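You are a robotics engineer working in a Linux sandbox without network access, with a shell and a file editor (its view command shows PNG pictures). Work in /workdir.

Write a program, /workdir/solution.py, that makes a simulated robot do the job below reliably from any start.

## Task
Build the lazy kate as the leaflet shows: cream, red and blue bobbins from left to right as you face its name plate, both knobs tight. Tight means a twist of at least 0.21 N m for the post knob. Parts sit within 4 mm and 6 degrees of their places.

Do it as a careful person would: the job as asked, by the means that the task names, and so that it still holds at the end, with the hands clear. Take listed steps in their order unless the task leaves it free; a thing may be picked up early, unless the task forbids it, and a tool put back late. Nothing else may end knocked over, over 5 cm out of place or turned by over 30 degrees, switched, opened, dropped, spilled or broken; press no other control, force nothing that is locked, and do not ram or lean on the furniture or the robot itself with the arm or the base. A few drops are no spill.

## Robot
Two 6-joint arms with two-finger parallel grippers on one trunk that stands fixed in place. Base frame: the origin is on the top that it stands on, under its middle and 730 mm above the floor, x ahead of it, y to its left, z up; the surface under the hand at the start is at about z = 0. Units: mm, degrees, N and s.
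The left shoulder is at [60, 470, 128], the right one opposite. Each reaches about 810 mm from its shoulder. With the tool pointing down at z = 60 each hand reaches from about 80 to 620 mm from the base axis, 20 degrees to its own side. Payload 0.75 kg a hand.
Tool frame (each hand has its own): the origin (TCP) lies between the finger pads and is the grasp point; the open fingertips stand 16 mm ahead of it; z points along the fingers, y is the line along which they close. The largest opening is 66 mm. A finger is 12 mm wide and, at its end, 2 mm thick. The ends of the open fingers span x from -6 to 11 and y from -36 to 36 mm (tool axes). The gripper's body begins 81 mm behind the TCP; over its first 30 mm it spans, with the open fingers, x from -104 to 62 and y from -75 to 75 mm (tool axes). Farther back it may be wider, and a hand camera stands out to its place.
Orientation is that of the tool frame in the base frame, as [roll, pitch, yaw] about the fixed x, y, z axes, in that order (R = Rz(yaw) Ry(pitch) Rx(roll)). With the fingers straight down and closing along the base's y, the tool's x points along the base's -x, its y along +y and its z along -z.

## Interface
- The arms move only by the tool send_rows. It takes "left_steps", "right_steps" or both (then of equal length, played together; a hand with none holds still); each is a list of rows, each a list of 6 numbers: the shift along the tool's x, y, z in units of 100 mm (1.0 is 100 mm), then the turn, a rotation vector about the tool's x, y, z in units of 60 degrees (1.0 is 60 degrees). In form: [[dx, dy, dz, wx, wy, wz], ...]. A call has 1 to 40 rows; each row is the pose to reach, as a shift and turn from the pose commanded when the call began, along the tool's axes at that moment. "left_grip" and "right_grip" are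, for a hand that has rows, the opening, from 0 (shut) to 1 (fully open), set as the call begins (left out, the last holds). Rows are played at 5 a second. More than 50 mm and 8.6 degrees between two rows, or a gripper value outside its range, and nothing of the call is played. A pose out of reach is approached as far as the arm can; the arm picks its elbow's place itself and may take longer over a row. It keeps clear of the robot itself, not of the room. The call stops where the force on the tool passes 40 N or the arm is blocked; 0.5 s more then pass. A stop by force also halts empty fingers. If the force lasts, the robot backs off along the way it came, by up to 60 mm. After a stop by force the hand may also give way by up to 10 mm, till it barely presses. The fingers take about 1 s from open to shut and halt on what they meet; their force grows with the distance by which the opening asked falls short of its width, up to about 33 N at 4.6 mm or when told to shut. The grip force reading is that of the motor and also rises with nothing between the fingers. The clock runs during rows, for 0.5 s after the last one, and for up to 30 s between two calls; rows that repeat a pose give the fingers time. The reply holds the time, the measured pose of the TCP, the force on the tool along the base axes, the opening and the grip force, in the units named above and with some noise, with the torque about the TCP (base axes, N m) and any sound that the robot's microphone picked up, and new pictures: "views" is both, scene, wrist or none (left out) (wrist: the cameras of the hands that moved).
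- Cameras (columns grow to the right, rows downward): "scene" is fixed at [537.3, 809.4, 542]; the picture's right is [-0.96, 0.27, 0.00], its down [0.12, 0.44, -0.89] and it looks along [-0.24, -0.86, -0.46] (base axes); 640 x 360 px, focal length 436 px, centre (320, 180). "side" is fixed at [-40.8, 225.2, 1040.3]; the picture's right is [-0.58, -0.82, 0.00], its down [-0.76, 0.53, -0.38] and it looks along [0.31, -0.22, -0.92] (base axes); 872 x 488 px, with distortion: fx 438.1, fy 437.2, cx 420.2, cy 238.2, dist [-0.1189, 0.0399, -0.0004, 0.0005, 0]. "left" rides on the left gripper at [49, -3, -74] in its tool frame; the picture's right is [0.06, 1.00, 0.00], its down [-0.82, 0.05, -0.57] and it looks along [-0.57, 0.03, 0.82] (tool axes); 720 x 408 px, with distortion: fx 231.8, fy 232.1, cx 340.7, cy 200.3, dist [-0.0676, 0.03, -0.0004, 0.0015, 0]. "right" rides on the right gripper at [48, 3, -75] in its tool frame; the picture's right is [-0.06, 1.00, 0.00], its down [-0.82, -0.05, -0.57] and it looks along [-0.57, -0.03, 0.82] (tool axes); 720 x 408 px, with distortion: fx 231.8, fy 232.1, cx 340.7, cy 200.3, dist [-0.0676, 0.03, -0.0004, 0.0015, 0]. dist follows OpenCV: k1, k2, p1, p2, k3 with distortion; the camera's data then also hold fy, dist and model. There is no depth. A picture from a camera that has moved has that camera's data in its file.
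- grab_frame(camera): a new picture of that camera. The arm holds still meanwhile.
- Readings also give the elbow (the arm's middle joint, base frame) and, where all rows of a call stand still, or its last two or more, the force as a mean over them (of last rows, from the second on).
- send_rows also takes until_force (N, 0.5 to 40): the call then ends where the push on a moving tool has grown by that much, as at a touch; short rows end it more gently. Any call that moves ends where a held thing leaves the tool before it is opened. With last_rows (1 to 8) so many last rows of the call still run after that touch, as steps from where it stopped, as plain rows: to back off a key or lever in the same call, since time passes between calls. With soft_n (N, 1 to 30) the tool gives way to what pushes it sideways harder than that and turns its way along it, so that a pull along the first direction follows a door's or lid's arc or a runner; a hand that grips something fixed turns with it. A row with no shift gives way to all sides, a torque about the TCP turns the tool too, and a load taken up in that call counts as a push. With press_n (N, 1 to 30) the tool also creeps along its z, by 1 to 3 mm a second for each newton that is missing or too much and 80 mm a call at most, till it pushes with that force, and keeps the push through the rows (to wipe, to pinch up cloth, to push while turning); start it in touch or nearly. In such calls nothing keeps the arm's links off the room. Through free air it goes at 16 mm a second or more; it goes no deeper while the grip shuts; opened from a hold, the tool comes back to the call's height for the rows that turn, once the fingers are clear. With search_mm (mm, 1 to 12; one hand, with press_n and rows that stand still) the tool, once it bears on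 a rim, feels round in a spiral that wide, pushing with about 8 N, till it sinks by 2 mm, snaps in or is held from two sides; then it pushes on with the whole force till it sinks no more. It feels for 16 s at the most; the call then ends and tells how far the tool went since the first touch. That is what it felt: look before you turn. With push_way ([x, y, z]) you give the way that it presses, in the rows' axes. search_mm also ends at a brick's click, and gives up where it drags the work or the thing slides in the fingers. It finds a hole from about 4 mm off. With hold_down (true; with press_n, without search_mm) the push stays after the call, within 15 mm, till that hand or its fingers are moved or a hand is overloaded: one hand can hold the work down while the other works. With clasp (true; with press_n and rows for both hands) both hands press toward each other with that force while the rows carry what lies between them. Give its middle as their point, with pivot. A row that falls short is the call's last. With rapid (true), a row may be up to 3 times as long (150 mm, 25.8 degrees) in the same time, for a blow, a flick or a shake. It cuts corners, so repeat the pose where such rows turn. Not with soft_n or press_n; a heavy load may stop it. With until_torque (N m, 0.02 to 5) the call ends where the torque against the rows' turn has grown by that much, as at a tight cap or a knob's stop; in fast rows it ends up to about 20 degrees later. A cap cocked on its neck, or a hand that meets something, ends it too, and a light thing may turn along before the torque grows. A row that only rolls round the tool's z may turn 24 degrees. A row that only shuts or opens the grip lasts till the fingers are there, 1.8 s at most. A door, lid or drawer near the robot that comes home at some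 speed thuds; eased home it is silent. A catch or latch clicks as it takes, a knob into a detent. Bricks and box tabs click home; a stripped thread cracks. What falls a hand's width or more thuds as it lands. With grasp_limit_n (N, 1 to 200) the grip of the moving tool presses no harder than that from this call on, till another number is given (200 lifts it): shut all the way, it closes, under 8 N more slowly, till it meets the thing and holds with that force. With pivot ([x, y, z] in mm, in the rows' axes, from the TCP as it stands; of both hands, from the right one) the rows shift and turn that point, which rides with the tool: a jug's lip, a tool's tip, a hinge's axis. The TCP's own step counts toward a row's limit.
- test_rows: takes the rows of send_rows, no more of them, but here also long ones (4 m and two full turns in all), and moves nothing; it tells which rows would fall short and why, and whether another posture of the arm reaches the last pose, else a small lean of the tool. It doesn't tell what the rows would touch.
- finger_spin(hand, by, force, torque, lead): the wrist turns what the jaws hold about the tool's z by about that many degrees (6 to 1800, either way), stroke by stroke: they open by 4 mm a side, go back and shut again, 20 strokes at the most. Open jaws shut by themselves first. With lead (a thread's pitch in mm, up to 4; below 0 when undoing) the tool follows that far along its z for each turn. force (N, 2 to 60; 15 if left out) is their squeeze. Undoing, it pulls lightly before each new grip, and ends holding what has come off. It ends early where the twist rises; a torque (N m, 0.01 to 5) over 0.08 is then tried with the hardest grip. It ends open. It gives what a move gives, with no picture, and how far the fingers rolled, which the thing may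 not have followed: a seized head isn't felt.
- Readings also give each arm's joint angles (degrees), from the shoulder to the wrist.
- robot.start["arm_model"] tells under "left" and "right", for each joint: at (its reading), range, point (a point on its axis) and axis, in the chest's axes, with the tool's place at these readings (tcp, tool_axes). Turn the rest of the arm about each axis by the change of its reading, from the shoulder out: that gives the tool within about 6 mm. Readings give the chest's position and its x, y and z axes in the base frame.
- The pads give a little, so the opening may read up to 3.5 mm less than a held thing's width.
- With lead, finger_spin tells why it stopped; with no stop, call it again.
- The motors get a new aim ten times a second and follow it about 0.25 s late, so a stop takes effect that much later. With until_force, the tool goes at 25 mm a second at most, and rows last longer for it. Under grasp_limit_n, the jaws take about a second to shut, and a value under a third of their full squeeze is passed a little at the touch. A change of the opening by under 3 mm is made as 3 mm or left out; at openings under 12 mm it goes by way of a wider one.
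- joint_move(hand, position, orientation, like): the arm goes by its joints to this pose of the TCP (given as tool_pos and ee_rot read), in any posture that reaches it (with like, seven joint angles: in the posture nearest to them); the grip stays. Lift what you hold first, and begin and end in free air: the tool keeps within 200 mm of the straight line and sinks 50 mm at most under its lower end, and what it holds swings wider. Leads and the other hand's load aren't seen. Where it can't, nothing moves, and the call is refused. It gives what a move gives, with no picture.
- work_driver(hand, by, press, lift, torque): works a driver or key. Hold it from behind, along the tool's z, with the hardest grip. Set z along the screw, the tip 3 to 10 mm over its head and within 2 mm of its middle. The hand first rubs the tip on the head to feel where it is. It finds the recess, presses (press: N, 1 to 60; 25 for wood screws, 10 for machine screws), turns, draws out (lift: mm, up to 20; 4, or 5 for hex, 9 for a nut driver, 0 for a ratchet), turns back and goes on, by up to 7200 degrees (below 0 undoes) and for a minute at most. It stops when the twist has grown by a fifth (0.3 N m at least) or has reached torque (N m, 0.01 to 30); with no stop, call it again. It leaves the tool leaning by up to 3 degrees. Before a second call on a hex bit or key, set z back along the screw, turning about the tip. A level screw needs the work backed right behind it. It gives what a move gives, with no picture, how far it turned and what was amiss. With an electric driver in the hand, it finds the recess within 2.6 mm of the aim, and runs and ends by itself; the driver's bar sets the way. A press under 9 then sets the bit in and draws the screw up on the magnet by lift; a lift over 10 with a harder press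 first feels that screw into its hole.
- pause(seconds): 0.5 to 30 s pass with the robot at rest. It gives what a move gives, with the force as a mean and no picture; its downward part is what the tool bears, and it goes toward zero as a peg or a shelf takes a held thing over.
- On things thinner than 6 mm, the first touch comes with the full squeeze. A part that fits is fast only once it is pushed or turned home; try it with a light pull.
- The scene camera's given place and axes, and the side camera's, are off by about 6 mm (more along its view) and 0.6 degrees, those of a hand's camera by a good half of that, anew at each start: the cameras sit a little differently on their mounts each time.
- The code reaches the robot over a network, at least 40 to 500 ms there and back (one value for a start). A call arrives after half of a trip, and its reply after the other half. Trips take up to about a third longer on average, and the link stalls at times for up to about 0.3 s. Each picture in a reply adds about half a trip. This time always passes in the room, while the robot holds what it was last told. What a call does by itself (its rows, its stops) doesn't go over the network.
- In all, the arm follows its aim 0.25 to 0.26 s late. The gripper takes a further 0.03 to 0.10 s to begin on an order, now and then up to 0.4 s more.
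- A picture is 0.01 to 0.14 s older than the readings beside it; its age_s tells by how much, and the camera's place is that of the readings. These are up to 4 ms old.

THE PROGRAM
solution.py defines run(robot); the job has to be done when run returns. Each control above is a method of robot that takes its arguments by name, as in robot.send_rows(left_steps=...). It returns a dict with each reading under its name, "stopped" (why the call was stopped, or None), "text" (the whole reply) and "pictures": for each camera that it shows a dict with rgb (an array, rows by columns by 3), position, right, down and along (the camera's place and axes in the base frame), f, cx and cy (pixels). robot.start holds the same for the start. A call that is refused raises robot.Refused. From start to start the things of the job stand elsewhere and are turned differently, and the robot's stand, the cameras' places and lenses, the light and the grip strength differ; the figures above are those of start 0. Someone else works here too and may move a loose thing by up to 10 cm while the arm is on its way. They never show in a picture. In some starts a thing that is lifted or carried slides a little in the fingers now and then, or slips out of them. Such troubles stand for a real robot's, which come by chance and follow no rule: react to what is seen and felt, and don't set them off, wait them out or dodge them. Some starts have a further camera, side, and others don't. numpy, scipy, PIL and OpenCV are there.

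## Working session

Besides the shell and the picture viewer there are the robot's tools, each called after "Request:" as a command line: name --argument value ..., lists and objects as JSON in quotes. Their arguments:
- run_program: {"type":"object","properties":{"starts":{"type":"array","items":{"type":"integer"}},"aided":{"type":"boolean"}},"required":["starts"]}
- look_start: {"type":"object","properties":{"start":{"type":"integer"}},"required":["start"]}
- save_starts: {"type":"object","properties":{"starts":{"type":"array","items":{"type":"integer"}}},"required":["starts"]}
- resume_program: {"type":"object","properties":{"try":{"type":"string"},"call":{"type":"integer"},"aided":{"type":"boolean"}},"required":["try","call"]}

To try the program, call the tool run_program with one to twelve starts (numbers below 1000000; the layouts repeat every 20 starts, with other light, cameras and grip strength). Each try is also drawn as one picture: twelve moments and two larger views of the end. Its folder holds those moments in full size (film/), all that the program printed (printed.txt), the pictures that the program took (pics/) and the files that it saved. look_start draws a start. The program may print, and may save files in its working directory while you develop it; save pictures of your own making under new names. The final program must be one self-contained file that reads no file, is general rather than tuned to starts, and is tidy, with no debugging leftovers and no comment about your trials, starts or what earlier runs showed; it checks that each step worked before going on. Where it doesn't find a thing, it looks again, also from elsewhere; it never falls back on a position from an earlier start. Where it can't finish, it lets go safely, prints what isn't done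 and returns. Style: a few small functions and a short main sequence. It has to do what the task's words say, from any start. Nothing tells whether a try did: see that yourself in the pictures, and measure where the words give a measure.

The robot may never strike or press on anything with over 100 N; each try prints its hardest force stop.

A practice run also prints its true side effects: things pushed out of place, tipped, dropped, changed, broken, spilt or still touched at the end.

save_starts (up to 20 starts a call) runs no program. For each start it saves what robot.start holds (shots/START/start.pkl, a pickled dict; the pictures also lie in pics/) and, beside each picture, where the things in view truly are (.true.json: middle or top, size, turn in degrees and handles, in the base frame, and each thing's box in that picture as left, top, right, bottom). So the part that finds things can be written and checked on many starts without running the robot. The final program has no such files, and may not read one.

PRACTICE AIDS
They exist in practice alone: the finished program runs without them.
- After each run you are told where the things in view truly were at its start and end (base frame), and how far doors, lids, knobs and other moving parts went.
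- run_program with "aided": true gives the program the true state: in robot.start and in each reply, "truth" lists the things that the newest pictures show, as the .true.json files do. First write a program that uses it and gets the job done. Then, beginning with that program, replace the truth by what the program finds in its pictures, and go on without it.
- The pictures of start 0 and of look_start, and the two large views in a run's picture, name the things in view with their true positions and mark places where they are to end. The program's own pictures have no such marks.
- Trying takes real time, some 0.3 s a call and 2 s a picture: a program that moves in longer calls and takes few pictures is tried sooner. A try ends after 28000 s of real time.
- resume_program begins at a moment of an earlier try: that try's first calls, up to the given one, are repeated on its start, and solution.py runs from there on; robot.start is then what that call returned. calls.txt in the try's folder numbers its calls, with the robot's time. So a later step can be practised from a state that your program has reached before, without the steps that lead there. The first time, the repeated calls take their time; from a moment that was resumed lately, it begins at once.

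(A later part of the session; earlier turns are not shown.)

```bash
cd /workdir/dev; ls; wc -l src/*.py
```

```text
a1.py
a2.py
a3.py
a4.py
ba.py
ba2.py
base0.py
bench.py
build.py
col.py
common.py
devlib.py
e1.py
e2.py
e3.py
e4.py
ed.py
ed1.py
ed2.py
ed3.py
ed4.py
ed5.py
k.py
kn.py
logwrap.py
m1.py
p1.py
reg.py
resume.py
rp.py
sm.py
src
src_bak_012
src_bak_020
t1.py
t10.py
t11.py
t12.py
t13.py
t14.py
t15.py
t16.py
t17.py
t18.py
t19.py
t2.py
t20.py
t21.py
t22.py
t23.py
t24.py
t25.py
t26.py
t27.py
t3.py
t30.py
t31.py
t32.py
t33.py
t34.py
t35.py
t36.py
t37.py
t38.py
t39.py
t4.py
t40.py
t41.py
t42.py
t5.py
t6.py
t7.py
t8.py
t9.py
tr.sh
tw.py
util.py
vis0.py
x1.py
  202 src/10_geometry.py
  160 src/20_kit.py
  198 src/30_arm.py
  262 src/40_vision.py
  111 src/45_finding.py
  241 src/50_bench.py
  141 src/60_plan.py
  316 src/70_work.py
  112 src/80_job.py
 1743 total
```

```bash
cd /workdir/dev; cat src/10_geometry.py src/20_kit.py src/30_arm.py
```

```text
"""Build the lazy kate with two arms.

The hand cameras first survey the kit board; fitting the board's and the base's edges in those
pictures calibrates both arms.  Every part is then found by its colour, gripped, measured in the
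hand by both cameras, fitted, and looked at again where it should sit.

Poses are 4x4 matrices in the base frame, in mm and degrees.
"""
import copy
import heapq
import itertools
from collections import namedtuple
from contextlib import suppress

import cv2
import numpy as np
from numpy.linalg import inv, norm
from scipy.linalg import block_diag
from scipy.spatial import ConvexHull
from scipy.spatial.transform import Rotation

X, Y, Z = np.eye(3)
RAD = np.pi / 180


class Trouble(Exception):
    """A step did not work out."""


class Lost(Exception):
    """The job cannot go on."""


# ---------------------------------------------------------------- geometry

def turn(vector):
    return cv2.Rodrigues(np.array(vector, float) * RAD)[0]


def turn_of(R):
    return Rotation.from_matrix(R).as_rotvec(degrees=True)


def pose(place=(0, 0, 0), R=np.eye(3)):
    T = np.eye(4)
    T[:3, :3], T[:3, 3] = R, place
    return T


def apply(T, points):
    return np.asarray(points) @ T[:3, :3].T + T[:3, 3]


def nudge(T, by):
    """T shifted by by[:3] and turned about its own origin by by[3:], in base axes."""
    return pose(T[:3, 3] + by[:3], turn(by[3:]) @ T[:3, :3])


def gap(A, B):
    """The nudge that takes B to A."""
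    return np.r_[A[:3, 3] - B[:3, 3], turn_of(A[:3, :3] @ B[:3, :3].T)]


def shifted(T, by):
    return pose(T[:3, 3] + by, T[:3, :3])


def at_height(T, z):
    return shifted(T, Z * (z - T[2, 3]))


def heading_of(way):
    return np.arctan2(way[1], way[0]) / RAD


def pointing(heading, tilt):
    """Tool axes with the fingers tilted from straight down toward a heading."""
    return turn(Z * heading) @ turn(-Y * tilt) @ np.diag([-1., 1, -1])


class Solid:
    """A convex body.  Each row of edges: point, tangent, the two faces' normals, way inward."""

    def __init__(self, corners, colour=None, step=2.0):
        self.corners, self.colour = np.array(corners, float), colour
        hull = ConvexHull(self.corners)
        self.planes = np.unique(hull.equations.round(5), axis=0)
        self.middle = self.corners.mean(0)
        self.radius = norm(self.corners - self.middle, axis=1).max()
        rows = []
        for face, others in enumerate(hull.neighbors):
            for k, other in enumerate(others):
                n1, n2 = hull.equations[face, :3], hull.equations[other, :3]
                if other > face and n1 @ n2 < 0.9999:
                    a, b = self.corners[np.delete(hull.simplices[face], k)]
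                    count = int(norm(b - a) / step) + 1
                    rows += [np.r_[a + (b - a) * (i + 0.5) / count, (b - a) / norm(b - a), n1, n2, -n1 - n2]
                             for i in range(count)]
        self.edges = np.array(rows)
        cells = np.unique((self.edges[:, :3] / (3 * step)).round(), axis=0, return_index=True)[1]
        self.frame = np.vstack([self.corners, self.edges[cells, :3]])

    def patches(self, area):
        """Rows of a point and its normal, strewn over the surface, one for so many square mm."""
        hull = ConvexHull(self.corners)
        a, b, c = self.corners[hull.simplices.T]
        count = np.arange(int(hull.area / area) + 1) + 0.5
        face = np.searchsorted(np.cumsum(norm(np.cross(b - a, c - a), axis=1)), count / len(count) * 2 * hull.area)
        u, v = np.sqrt(count * 0.7548777 % 1)[:, None], (count * 0.5698403 % 1)[:, None]
        return np.c_[a[face] * (1 - u) + u * (b[face] * v + c[face] * (1 - v)), hull.equations[face, :3]]

    def distance(self, points):
        return (points @ self.planes[:, :3].T + self.planes[:, 3]).max(-1)

    def hides(self, eye, points, slack):
        """Whether the lines from the eye to the points pass through this solid."""
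        near = self.planes[:, :3] @ eye + self.planes[:, 3] + slack
        far = points @ self.planes[:, :3].T + self.planes[:, 3] + slack
        cross = near / np.where(near == far, 1e-9, near - far)
        enter = np.where((near > 0) & (far <= 0), cross, 0).max(1)
        leave = np.where((near <= 0) & (far > 0), cross, 1).min(1)
        return (enter < leave) & ~((near > 0) & (far > 0)).any(1)


def box(xs, ys, zs, colour=None, step=2.0):
    return Solid(list(itertools.product(xs, ys, zs)), colour, step)


def block(width, zs, colour=None, at=(0, 0)):
    half = np.array([-width, width]) / 2
    return box(at[0] + half, at[1] + half, zs, colour)


def turned(profile, colour=None, sides=24, step=2.0):
    """A solid of revolution about z from (diameter, z) pairs."""
    angles = np.arange(sides) * 2 * np.pi / sides
    return Solid([(d / 2 * np.cos(a), d / 2 * np.sin(a), z) for d, z in profile for a in angles], colour, step)


def hole(width, y, z, up=1, square=False):
    """Edge rows for the mouth of a hole in a face that looks up or down."""
    if square:
        outs = np.repeat([X, Y, -X, -Y], 5, axis=0)
        slide = np.tile(np.linspace(-0.3, 0.3, 5), 4) * width
    else:
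        outs = np.array([turn(Z * a) @ X for a in range(0, 360, 24)])
        slide = np.zeros(len(outs))
    return np.array([np.r_[out * width / 2 + np.cross(Z, out) * s + (0, y, z), np.cross(Z, out), Z * up, Z * up, out]
                     for out, s in zip(outs, slide)])


class Thing:
    """Solids that move together, with the holes that can be seen in the first of them."""

    def __init__(self, name, solids, holes=(), T=np.eye(4)):
        self.name, self.solids, self.T = name, solids, T
        sets = [(solids[0], rows) for rows in holes] + [(solid, solid.edges) for solid in solids]
        self.edges = np.vstack([rows for _, rows in sets])
        self.colours = np.concatenate([[solid.colour or ''] * len(rows) for solid, rows in sets])

    def placed(self, T=None):
        return [(solid, self.T if T is None else T) for solid in self.solids]


def solids_of(things):
    return [pair for thing in things for pair in thing.placed()]


class Obstacles:
    """A list of (solid, pose), made ready for many questions."""

    def __init__(self, placed):
        self.placed = [(solid, inv(T), apply(T, solid.frame)) for solid, T in placed]
        self.low = np.array([frame.min(0) for _, _, frame in self.placed]).reshape(-1, 3)
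        self.high = np.array([frame.max(0) for _, _, frame in self.placed]).reshape(-1, 3)

    def clearance(self, movers, enough=15.0):
        """The least distance from these (solid, pose) pairs, counted up to `enough`."""
        least = enough
        for a, A in movers:
            corners = apply(A, a.corners)
            apart = np.maximum(self.low - corners.max(0), corners.min(0) - self.high).max(1)
            for k in np.flatnonzero(apart < max(least, 0)):
                b, back, frame = self.placed[k]
                distance = min(b.distance(apply(back @ A, a.frame)).min(), a.distance(apply(inv(A), frame)).min())
                least = min(least, max(distance, apart[k]) if apart[k] > 0 else distance)
        return least


def hidden(eye, points, placed, slack=0.4):
    """Which points lie behind one of the (solid, pose) pairs."""
    covered = np.zeros(len(points), bool)
    rays = (points - eye) / norm(points - eye, axis=1)[:, None]
    for solid, T in placed:
        toward = apply(T, solid.middle) - eye
        near = np.flatnonzero(~covered & (toward @ toward - np.maximum(rays @ toward, 0) ** 2 < (solid.radius + 4) ** 2))
        if len(near):
            back = inv(T)
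            covered[near] = solid.hides(apply(back, eye), apply(back, points[near]), slack)
    return covered


# ---------------------------------------------------------------- the kit

BOARD_TOP, BASE_TOP = 9.0, 42.0
ROD_HOLES, POST_HOLES = (72, 0, -72), (132, -132)      # from left to right, facing the name plate
STEPS = ([('rod', y) for y in ROD_HOLES] + [('whorl', y) for y in ROD_HOLES]
         + list(zip(('cream bobbin', 'red bobbin', 'blue bobbin'), ROD_HOLES))
         + [('post', y) for y in POST_HOLES] + [('rail', 0)] + [('knob', y) for y in POST_HOLES])
STANDS = {'rod': [(60, y, 86) for y in (-225, -285, -345)], 'post': [(-110, y, 90.5) for y in (230, -230)]}
BASE_ON_BOARD = pose((-30, 0, 0))
UPRIGHT, ON_SIDE, UPSIDE_DOWN = np.eye(3), turn(Y * 90), turn(X * 180)


def make_board():
    solids = [box((-165, 165), (-440, 440), (8.4, BOARD_TOP), 'green', 5), box((-164, 164), (-439, 439), (-20, 8.5), step=5)]
    solids += [block(28, (BOARD_TOP, 37), 'wood', at) for at in STANDS['rod']]
    solids += [block(34, (BOARD_TOP, 33), 'wood', at) for at in STANDS['post']]
    solids += [box((83, 107), (y - 5, y + 5), (BOARD_TOP, 15)) for y in (100, -100)]
    return Thing('board', solids)


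def make_base():
    holes = [hole(8.4, y, BASE_TOP) for y in ROD_HOLES] + [hole(15, y, BASE_TOP, square=True) for y in POST_HOLES]
    return Thing('base', [box((-55, 55), (-155, 155), (17, BASE_TOP), 'wood')], holes)


def make_easel():
    """The leaflet's stand behind the board, in the board's frame."""
    leaflet = Solid([(x, y, z) for y in (-220, 220) for x, z in ((178, 66), (178, 88), (378, 352), (420, 352), (420, 66))], step=8)
    return Thing('easel', [leaflet] + [box((191, 420), (y - 14, y + 14), (0, 66), step=8) for y in (200, -200)])


def make_foot(shoulder):
    profiles = [(242, 0), (242, 25)], [(170, 25), (170, 80), (140, 173)]
    return [Solid(turned(profile).corners + shoulder * (1, 1, 0), step=5) for profile in profiles]


def make_room(shoulders):
    """The table top, the robot's trunk, the feet of its arms, and walls that may stand at the table's ends."""
    trunk = [turned([(125, 0), (125, 120)], step=8), turned([(70, 120), (70, 900)], step=12)]
    feet = [solid for shoulder in shoulders for solid in make_foot(shoulder)]
    walls = [box((-400, 800), (side * 615, side * 700), (0, 900), step=100) for side in (-1, 1)]
    return Thing('room', [box((-100, 800), (-700, 700), (-50, 0), step=100)] + trunk + feet + walls)


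def grasp(tilt, height, pad, cost=0.0, heading=0):
    """A tool pose in a part's frame: the point `pad` (tool x, z) lies on the part's axis at that height."""
    return pose(Z * height, pointing(heading, tilt)) @ pose((-pad[0], 0, -pad[1])), cost


def tip_grasps(tilts, height, heading=0):
    """Grasps with the very fingertips, for flat things."""
    return [grasp(tilt, height, (4 + np.clip(tilt / 10, -4, 4), 14.5), abs(tilt - 20) / 40, heading) for tilt in tilts]


class Part(Thing):
    """A loose part, with its origin in its middle and z along its holes or its length."""

    rests = (UPRIGHT,)          # ways in which it can lie
    leans = ()                  # further turns from these in which it may be found
    spins = range(0, 360, 15)   # turns about z that leave it alike
    reversible = True           # whether it is alike upside down
    spare_grasps = []           # further grasps, only for setting it down elsewhere or another way up
    onto = None                 # the kind of part that it is put onto
    drops = (0,)                # how far above its seat it may be let go
    lenience = 0.0              # how far its edges count from nearby where their colour seems wrong
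    width = seat = entry = 0.0  # where it is gripped; heights of its middle in place, and as it starts to go on

    def __init__(self, name, colour, solids, holes=()):
        super().__init__(name, solids, holes)
        self.colour, self.views = colour, []
        self.fitted = self.seen_twice = False
        self.corners = np.vstack([solid.corners for solid in solids])
        self.skin = np.vstack([solid.patches(self.width / 3) for solid in solids if solid.colour in (colour, 'brass')])
        self.skin_colours = np.full(len(self.skin), colour)

    def straighten(self):
        """Choose among its alike poses the one with z, and then x, pointing most upward."""
        if self.reversible and self.T[2, 2] < 0:
            self.T = self.T @ pose(R=UPSIDE_DOWN)
        if len(self.spins) > 4:
            self.T = self.T @ pose(R=turn(Z * np.arctan2(self.T[2, 1], self.T[2, 0]) / RAD))

    def alike(self, T):
        flips = (UPRIGHT, UPSIDE_DOWN) if self.reversible else (UPRIGHT,)
        return [T @ pose(R=flip @ turn(Z * spin)) for flip in flips for spin in self.spins]

    def as_gripped(self):
        """The poses that it may have once the fingers have shut on it, each with a cost."""
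        return [(up, shifted(T, Z * up)) for T in self.alike(self.T) for up in (0, 1.5)]


class Rod(Part):
    width, seat, entry, rests, leans = 8.0, 93.0, 119.0, (ON_SIDE,), [Y * angle for angle in (-24, -12, 12, 24)]
    grasps = [grasp(tilt, 50, (4, depth), abs(tilt - 35) / 40 + (depth - 4) / 4) for tilt in (20, 35, 50, 65) for depth in (4, 15.5)]

    def __init__(self):
        super().__init__('rod', 'steel', [turned([(5, -77), (8, -75), (8, 75), (5, 77)], 'steel', 16)])


class Whorl(Part):
    width, seat, entry, onto, drops = 35.5, 47.0, 175.0, 'rod', (6, 20, 35, 50, 65)
    leans = (X * 25, X * -25, Y * 25, Y * -25)
    grasps = tip_grasps((-20, 0, 15, 30, 40, 48), -2)

    def __init__(self):
        super().__init__('whorl', 'brown', [turned([(35.5, -5), (35.5, 5)], 'brown')], [hole(10, 0, 5 * s, s) for s in (1, -1)])


class Bobbin(Part):
    width, seat, entry, onto, rests, drops = 55.0, 98.0, 216.0, 'rod', (UPRIGHT, ON_SIDE), (0, 15, 30)
    grasps = [grasp(tilt, 22, (4, 6), abs(tilt - 40) / 40) for tilt in (15, 30, 45, 60, 72)]

    def __init__(self, colour):
        solids = [turned([(55.2, 41 * s), (55.2, 46 * s)], 'wood') for s in (1, -1)] + [turned([(52.8, -41), (52.8, 41)], colour)]
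        super().__init__(colour + ' bobbin', colour, solids, [hole(10, 0, 46 * s, s) for s in (1, -1)])


class Post(Part):
    width, seat, entry, rests = 22.0, 100.0, 121.5, (ON_SIDE,)
    leans = [Y * angle for angle in (-14, 14, 166, 180, 194)]
    spins, reversible = (0, 90, 180, 270), False
    grasps = [grasp(tilt, 38, (4, depth), abs(tilt - 25) / 40 + (depth - 4) / 4) for tilt in (-20, 0, 15, 30, 45, 60) for depth in (4, 9)]

    def __init__(self):
        tenon = Solid([(x * w, y * w, z) for w, z in ((7.2, -58), (7.2, -77.5), (5.7, -79.5)) for x in (-1, 1) for y in (-1, 1)], 'wood')
        super().__init__('post', 'wood', [block(21.8, (-58, 52.5), 'wood'), tenon, turned([(8, 52.5), (8, 79.5)], 'steel', 16)])


class Rail(Part):
    width, seat, entry, onto, spins = 26.0, 159.5, 186.5, 'post', (0, 180)
    leans = [Y * angle for angle in (-40, -20, 20, 40, 90)]
    grasps = tip_grasps((0, 10, 20, 30, 40), -3, 90)
    spare_grasps = [(shifted(G, Y * y), cost + abs(y) / 40) for G, cost in grasps for y in (-126, -70, 70, 126)]

    def __init__(self):
        holes = [hole(10.2 if y in ROD_HOLES else 9.3, y, 7 * s, s) for y in ROD_HOLES + POST_HOLES for s in (1, -1)]
        super().__init__('rail', 'brown', [box((-13, 13), (-150, 150), (-7, 7), 'brown')], holes)

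    def as_gripped(self):
        """A steep rail is gripped across its corners; a hand that leans sideways tips a flat one over an edge."""
        if 0.4 < abs(self.T[2, 0]) < 0.85:
            return [(0, T) for T in self.alike(self.T @ pose(R=turn(Y * 28 * np.sign(self.T[2, 0]))))]
        tipped = [(abs(roll) / 6, pose((np.sign(roll) * 13, 0, -7), turn(Y * roll)) @ pose((np.sign(roll) * -13, 0, 7)))
                  for roll in (0, 6, -6, 11, -11)]
        return [(cost, T) for cost, tip in tipped for T in self.alike(self.T @ tip)]


class Knob(Part):
    width, seat, entry, onto, reversible, lenience = 27.0, 175.5, 188.5, 'post', False, 0.25
    leans = [turn(Z * heading) @ X * tilt for tilt in (30, 60, 90) for heading in range(0, 360, 45)] + [X * 180]
    grasps = [grasp(0, -5, (0, 16))]
    spare_grasps = [grasp(tilt, 3, (4, depth), abs(abs(tilt - 90) - 45) / 40 + (depth - 10) / 4)
                    for tilt in (-35, 0, 25, 45, 55, 90, 125, 135, 145, -135) for depth in (10, 13.5)]

    def __init__(self):
        solids = [turned([(27, -3), (27, 9)], 'black'), turned([(14.5, -9), (14.5, -3)], 'brass', 16)]
        super().__init__('knob', 'black', solids, [hole(13.5, 0, 9), hole(14.7, 0, -3, -1)])
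        self.skin_colours[norm(self.skin[:, :2], axis=1) < 7.3] = 'brass'


# ---------------------------------------------------------------- the arms

UPPER_ARM, FOREARM, HAND = np.array([60., 0, 300]), 300.0, 199.7
JOINT_AXES = (Z, Y, Y, X, Y, X)
JOINT_LOW = np.array([-170, -70, 22, -110, 14, -168])
JOINT_HIGH = np.array([170, 66, 168, 110, 119, 168])
WRIST_TO_TOOL = pose(X * HAND, turn(Y * 90))
ELBOW_ROOM = 70     # how far an elbow may swing outward of its shoulder: a wall may stand there
MAX_OPENING = 66.0
CAMERA = np.array([48.5, 0, -74.5])


def finger_solids(side):
    tip = [(x, side * y, 16) for x in (-0.8, 9.2) for y in (0, 1.7)]
    root = [(x, side * y, -30) for x in (-17, 18) for y in (0, 22)]
    return [Solid(tip + root, 'black', 1.5), box((-25, 28), (0, side * 25), (-81, -30), step=4)]


FINGERS = {side: finger_solids(side) for side in (-1, 1)}
GRIPPER = [box((-28, 28), (-74, 74), (-105, -80), step=4), box((-104, -30), (-23, 23), (-138, -92), step=4),
           box((28, 62), (-14, 14), (-93, -71), step=4), box((-32, 32), (-40, 40), (-225, -105), step=5)]
UPPER_LINK = box((-30, 75), (-35, 35), (100, 325), step=8)
FORE_LINK = box((0, 300), (-35, 35), (-30, 30), step=8)


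def hand_solids(T, opening):
    fingers = [(solid, T @ pose(Y * side * opening / 2)) for side in (-1, 1) for solid in FINGERS[side]]
    return fingers + [(solid, T) for solid in GRIPPER]


def link_poses(root, q):
    """The frames after each of the six joints."""
    frames = [root]
    for offset, axis, angle in zip((0 * X, 0 * X, UPPER_ARM, X * FOREARM, 0 * X, 0 * X), JOINT_AXES, q - [0, 0, 90, 0, 0, 0]):
        frames.append(frames[-1] @ pose(offset, turn(axis * angle)))
    return frames[1:]


def forward(root, q):
    return link_poses(root, q)[-1] @ WRIST_TO_TOOL


def inverse(root, T):
    """Joint angles for a tool pose, elbow up; an arm that is too short is given stretched."""
    W = inv(root) @ T @ inv(WRIST_TO_TOOL)
    x, y, z = W[:3, 3]
    reach, upper = norm(W[:3, 3]), norm(UPPER_ARM)
    rise = np.arcsin(z / reach)
    up = (rise + np.arccos(np.clip((upper ** 2 + reach ** 2 - FOREARM ** 2) / (2 * upper * reach), -1, 1))) / RAD
    fore = (rise - np.arccos(np.clip((FOREARM ** 2 + reach ** 2 - upper ** 2) / (2 * FOREARM * reach), -1, 1))) / RAD
    waist, shoulder = np.arctan2(y, x) / RAD, np.arctan2(UPPER_ARM[2], UPPER_ARM[0]) / RAD - up
    M = (turn(Z * waist) @ turn(-Y * fore)).T @ W[:3, :3]
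    wrist = np.arctan2(M[1, 0], -M[2, 0]), np.arccos(np.clip(M[0, 0], -1, 1)), np.arctan2(M[0, 1], M[0, 2])
    return np.r_[waist, shoulder, 90 - shoulder - fore, np.array(wrist) / RAD]


def timed(root, path, pace):
    """Rows along a path of joint postures that start and end gently."""
    tools = [forward(root, q) for q in path]
    legs = [max(norm(gap(B, A)[:3]) / pace, norm(gap(B, A)[3:]) / 6.5, np.abs(b - a).max() / 7, 1e-6)
            for A, B, a, b in zip(tools, tools[1:], path, path[1:])]
    marks = np.r_[0, np.cumsum(legs)]
    count = int(np.ceil(marks[-1])) + (2 if marks[-1] > 1 else 0)
    speeds = np.minimum(np.minimum(np.arange(1, count + 1), np.arange(count, 0, -1)) / 2, 1)
    return [np.array([np.interp(t, marks, column) for column in path.T]) for t in np.cumsum(speeds) / speeds.sum() * marks[-1]]


class Arm:
    """One arm.  Joint angles are as read; tool poses are true ones, by the calibration."""

    # joint offsets, the arm's foot (shift, tilt), the camera's mount (shift, turn)
    ERROR_SPREAD = np.array([2, 2, 2, 4, 4, 5] + [8, 8, 4, 0.7, 0.7] + [5, 5, 7, 0.5, 0.5, 0.5])

    def __init__(self, robot, side):
        self.robot, self.side = robot, side
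        self.root = pose(np.add(robot.start['arm_model'][side]['point'][1], robot.start['chest position']))
        self.outward = np.sign(self.root[1, 3])
        self.foot = Obstacles([(solid, np.eye(4)) for solid in make_foot(self.root[:3, 3])])
        self.barred = []                        # postures that the robot would not take
        self.error, self.green = np.zeros(17), None
        self.load, self.grip = None, None       # the part in the hand and its pose in the tool frame
        self.read(robot.start)
        self.aim = self.q.copy()                # what the joints were last told
        self.sag = np.zeros(6)                  # how far they rest from their aim, friction aside
        self.way = np.zeros(6)                  # which way each was last driven

    def read(self, reply):
        angles = Rotation.from_euler('xyz', reply[self.side + '_ee_rot'], degrees=True)
        self.q = inverse(self.root, pose(reply[self.side + '_tool_pos'], angles.as_matrix()))
        self.opening = reply[self.side + '_opening']
        if self.load:
            self.load.T = self.tool() @ self.grip

    def hold(self, part):
        self.load, self.grip = part, inv(self.tool()) @ part.T

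    def true_root(self):
        return nudge(self.root, np.r_[self.error[6:11], 0])

    def links(self, q):
        return link_poses(self.true_root(), q + self.error[:6])

    def tool(self, q=None):
        return self.links(self.q if q is None else q)[-1] @ WRIST_TO_TOOL

    def joints(self, T):
        return inverse(self.true_root(), T) - self.error[:6]

    def allows(self, q, margin=0):
        if np.any(q < JOINT_LOW + margin) or np.any(q > JOINT_HIGH - margin):
            return False
        if margin >= 0 and any(norm(q - barred) < 12 for barred in self.barred):
            return False
        forward_lean = (turn(Y * q[1]) @ UPPER_ARM)[0]
        return forward_lean > 0 or forward_lean * np.sin(q[0] * RAD) * self.outward < ELBOW_ROOM

    def solids(self, q=None, opening=None):
        links = self.links(self.q if q is None else q)
        hand = hand_solids(links[-1] @ WRIST_TO_TOOL, self.opening if opening is None else opening)
        return hand + [(FORE_LINK, links[2]), (UPPER_LINK, links[1])]

    def own_room(self, q, opening):
        """How much nearer to the arm's own foot the robot's guard would let the hand come."""
        return self.foot.clearance(hand_solids(forward(self.root, q), opening), 30) - 10

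    def friction(self, q):
        """Half the angle by which each joint's aim can change before the joint follows."""
        lever = norm(self.tool(q)[:2, 3] - self.root[:2, 3])
        return np.array([0.1, 0.1 + lever / 1100, 0.3, 0.04, 0.04, 0.04])

    def send(self, aims, opening=None, **options):
        """Play joint aims as the rows of one call.  Gives the reply."""
        start = inv(forward(self.root, self.aim))
        steps = [start @ forward(self.root, q) for q in aims]
        options[self.side + '_steps'] = [np.r_[S[:3, 3] / 100, turn_of(S[:3, :3]) / 60].tolist() for S in steps]
        if opening is not None:
            options[self.side + '_grip'] = float(np.clip(opening / MAX_OPENING, 0, 1))
        try:
            reply = self.robot.send_rows(**options)
        except self.robot.Refused as refusal:
            raise Trouble('a move of the %s arm was refused: %s' % (self.side, refusal))
        self.read(reply)
        short = 'out of reach' in reply['text']
        self.aim = self.q.copy() if reply['stopped'] or short else np.array(aims[-1])
        if short:
            self.barred.append(np.array(aims[-1]))
            raise Trouble('the %s arm falls short of a pose' % self.side)
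        if reply['stopped'] and not ('until_torque' in options and 'torque' in reply['stopped']):
            raise Trouble('the %s arm was stopped: %s' % (self.side, reply['stopped']))
        return reply

    def roll(self, angle, pace, **options):
        """Turn the last joint alone, by `pace` degrees a row, and rest there.  Gives the reply."""
        angles = np.linspace(self.aim[5], angle, int(abs(angle - self.aim[5]) / pace) + 2)[1:]
        return self.send([np.r_[self.aim[:5], a] for a in (*angles, angle, angle, angle)], **options)

    def set_opening(self, opening):
        self.send([self.aim] * (2 + int(abs(self.opening - opening) / 13)), opening)

    def follow(self, path, pace=35.0, touching=False, opening=None):
        """Move through joint postures, allowing for sag and friction; pace is in mm a row."""
        path, before = np.array([self.q, *path]), self.q
        last = path[-1] - path[max(len(path) - 4, 0)]
        self.way = np.where(np.abs(last) > 0.1, np.sign(last), self.way)
        lead = self.sag + self.way * self.friction(path[-1])
        aims = timed(self.root, np.vstack([self.aim, path[1:] + lead]), pace)
        while len(aims) > 30:
            self.send(aims[:25], opening)
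            aims = aims[25:]
        self.send(aims + aims[-1:], opening)
        if not touching:
            self.sag += (path[-1] - self.q) * (1 if np.abs(self.q - before).max() > 5 else 0.6)

    def swing(self, q, opening=None):
        self.follow(np.linspace(self.q, q, 9)[1:], opening=opening)

    def straight(self, T):
        """Joint postures along the straight way to T."""
        start = self.tool()
        step = gap(T, start)
        count = int(max(norm(step[:3]) / 8, norm(step[3:]) / 3)) + 1
        return [self.joints(nudge(start, step * (k + 1) / count)) for k in range(count)]

    def move(self, T, pace=15.0, **options):
        path = self.straight(T)
        if not all(self.allows(q, -6) for q in path):
            raise Trouble('the %s arm cannot move there in a straight line' % self.side)
        self.follow(path, pace, **options)

    def settle(self, T, within=1.0, tries=3):
        """Correct the pose until the tool rests at T."""
        for _ in range(tries):
            miss = gap(T, self.tool())
            if norm(miss[:3]) < within and norm(miss[3:]) < 0.7:
                break
            self.move(T)
```

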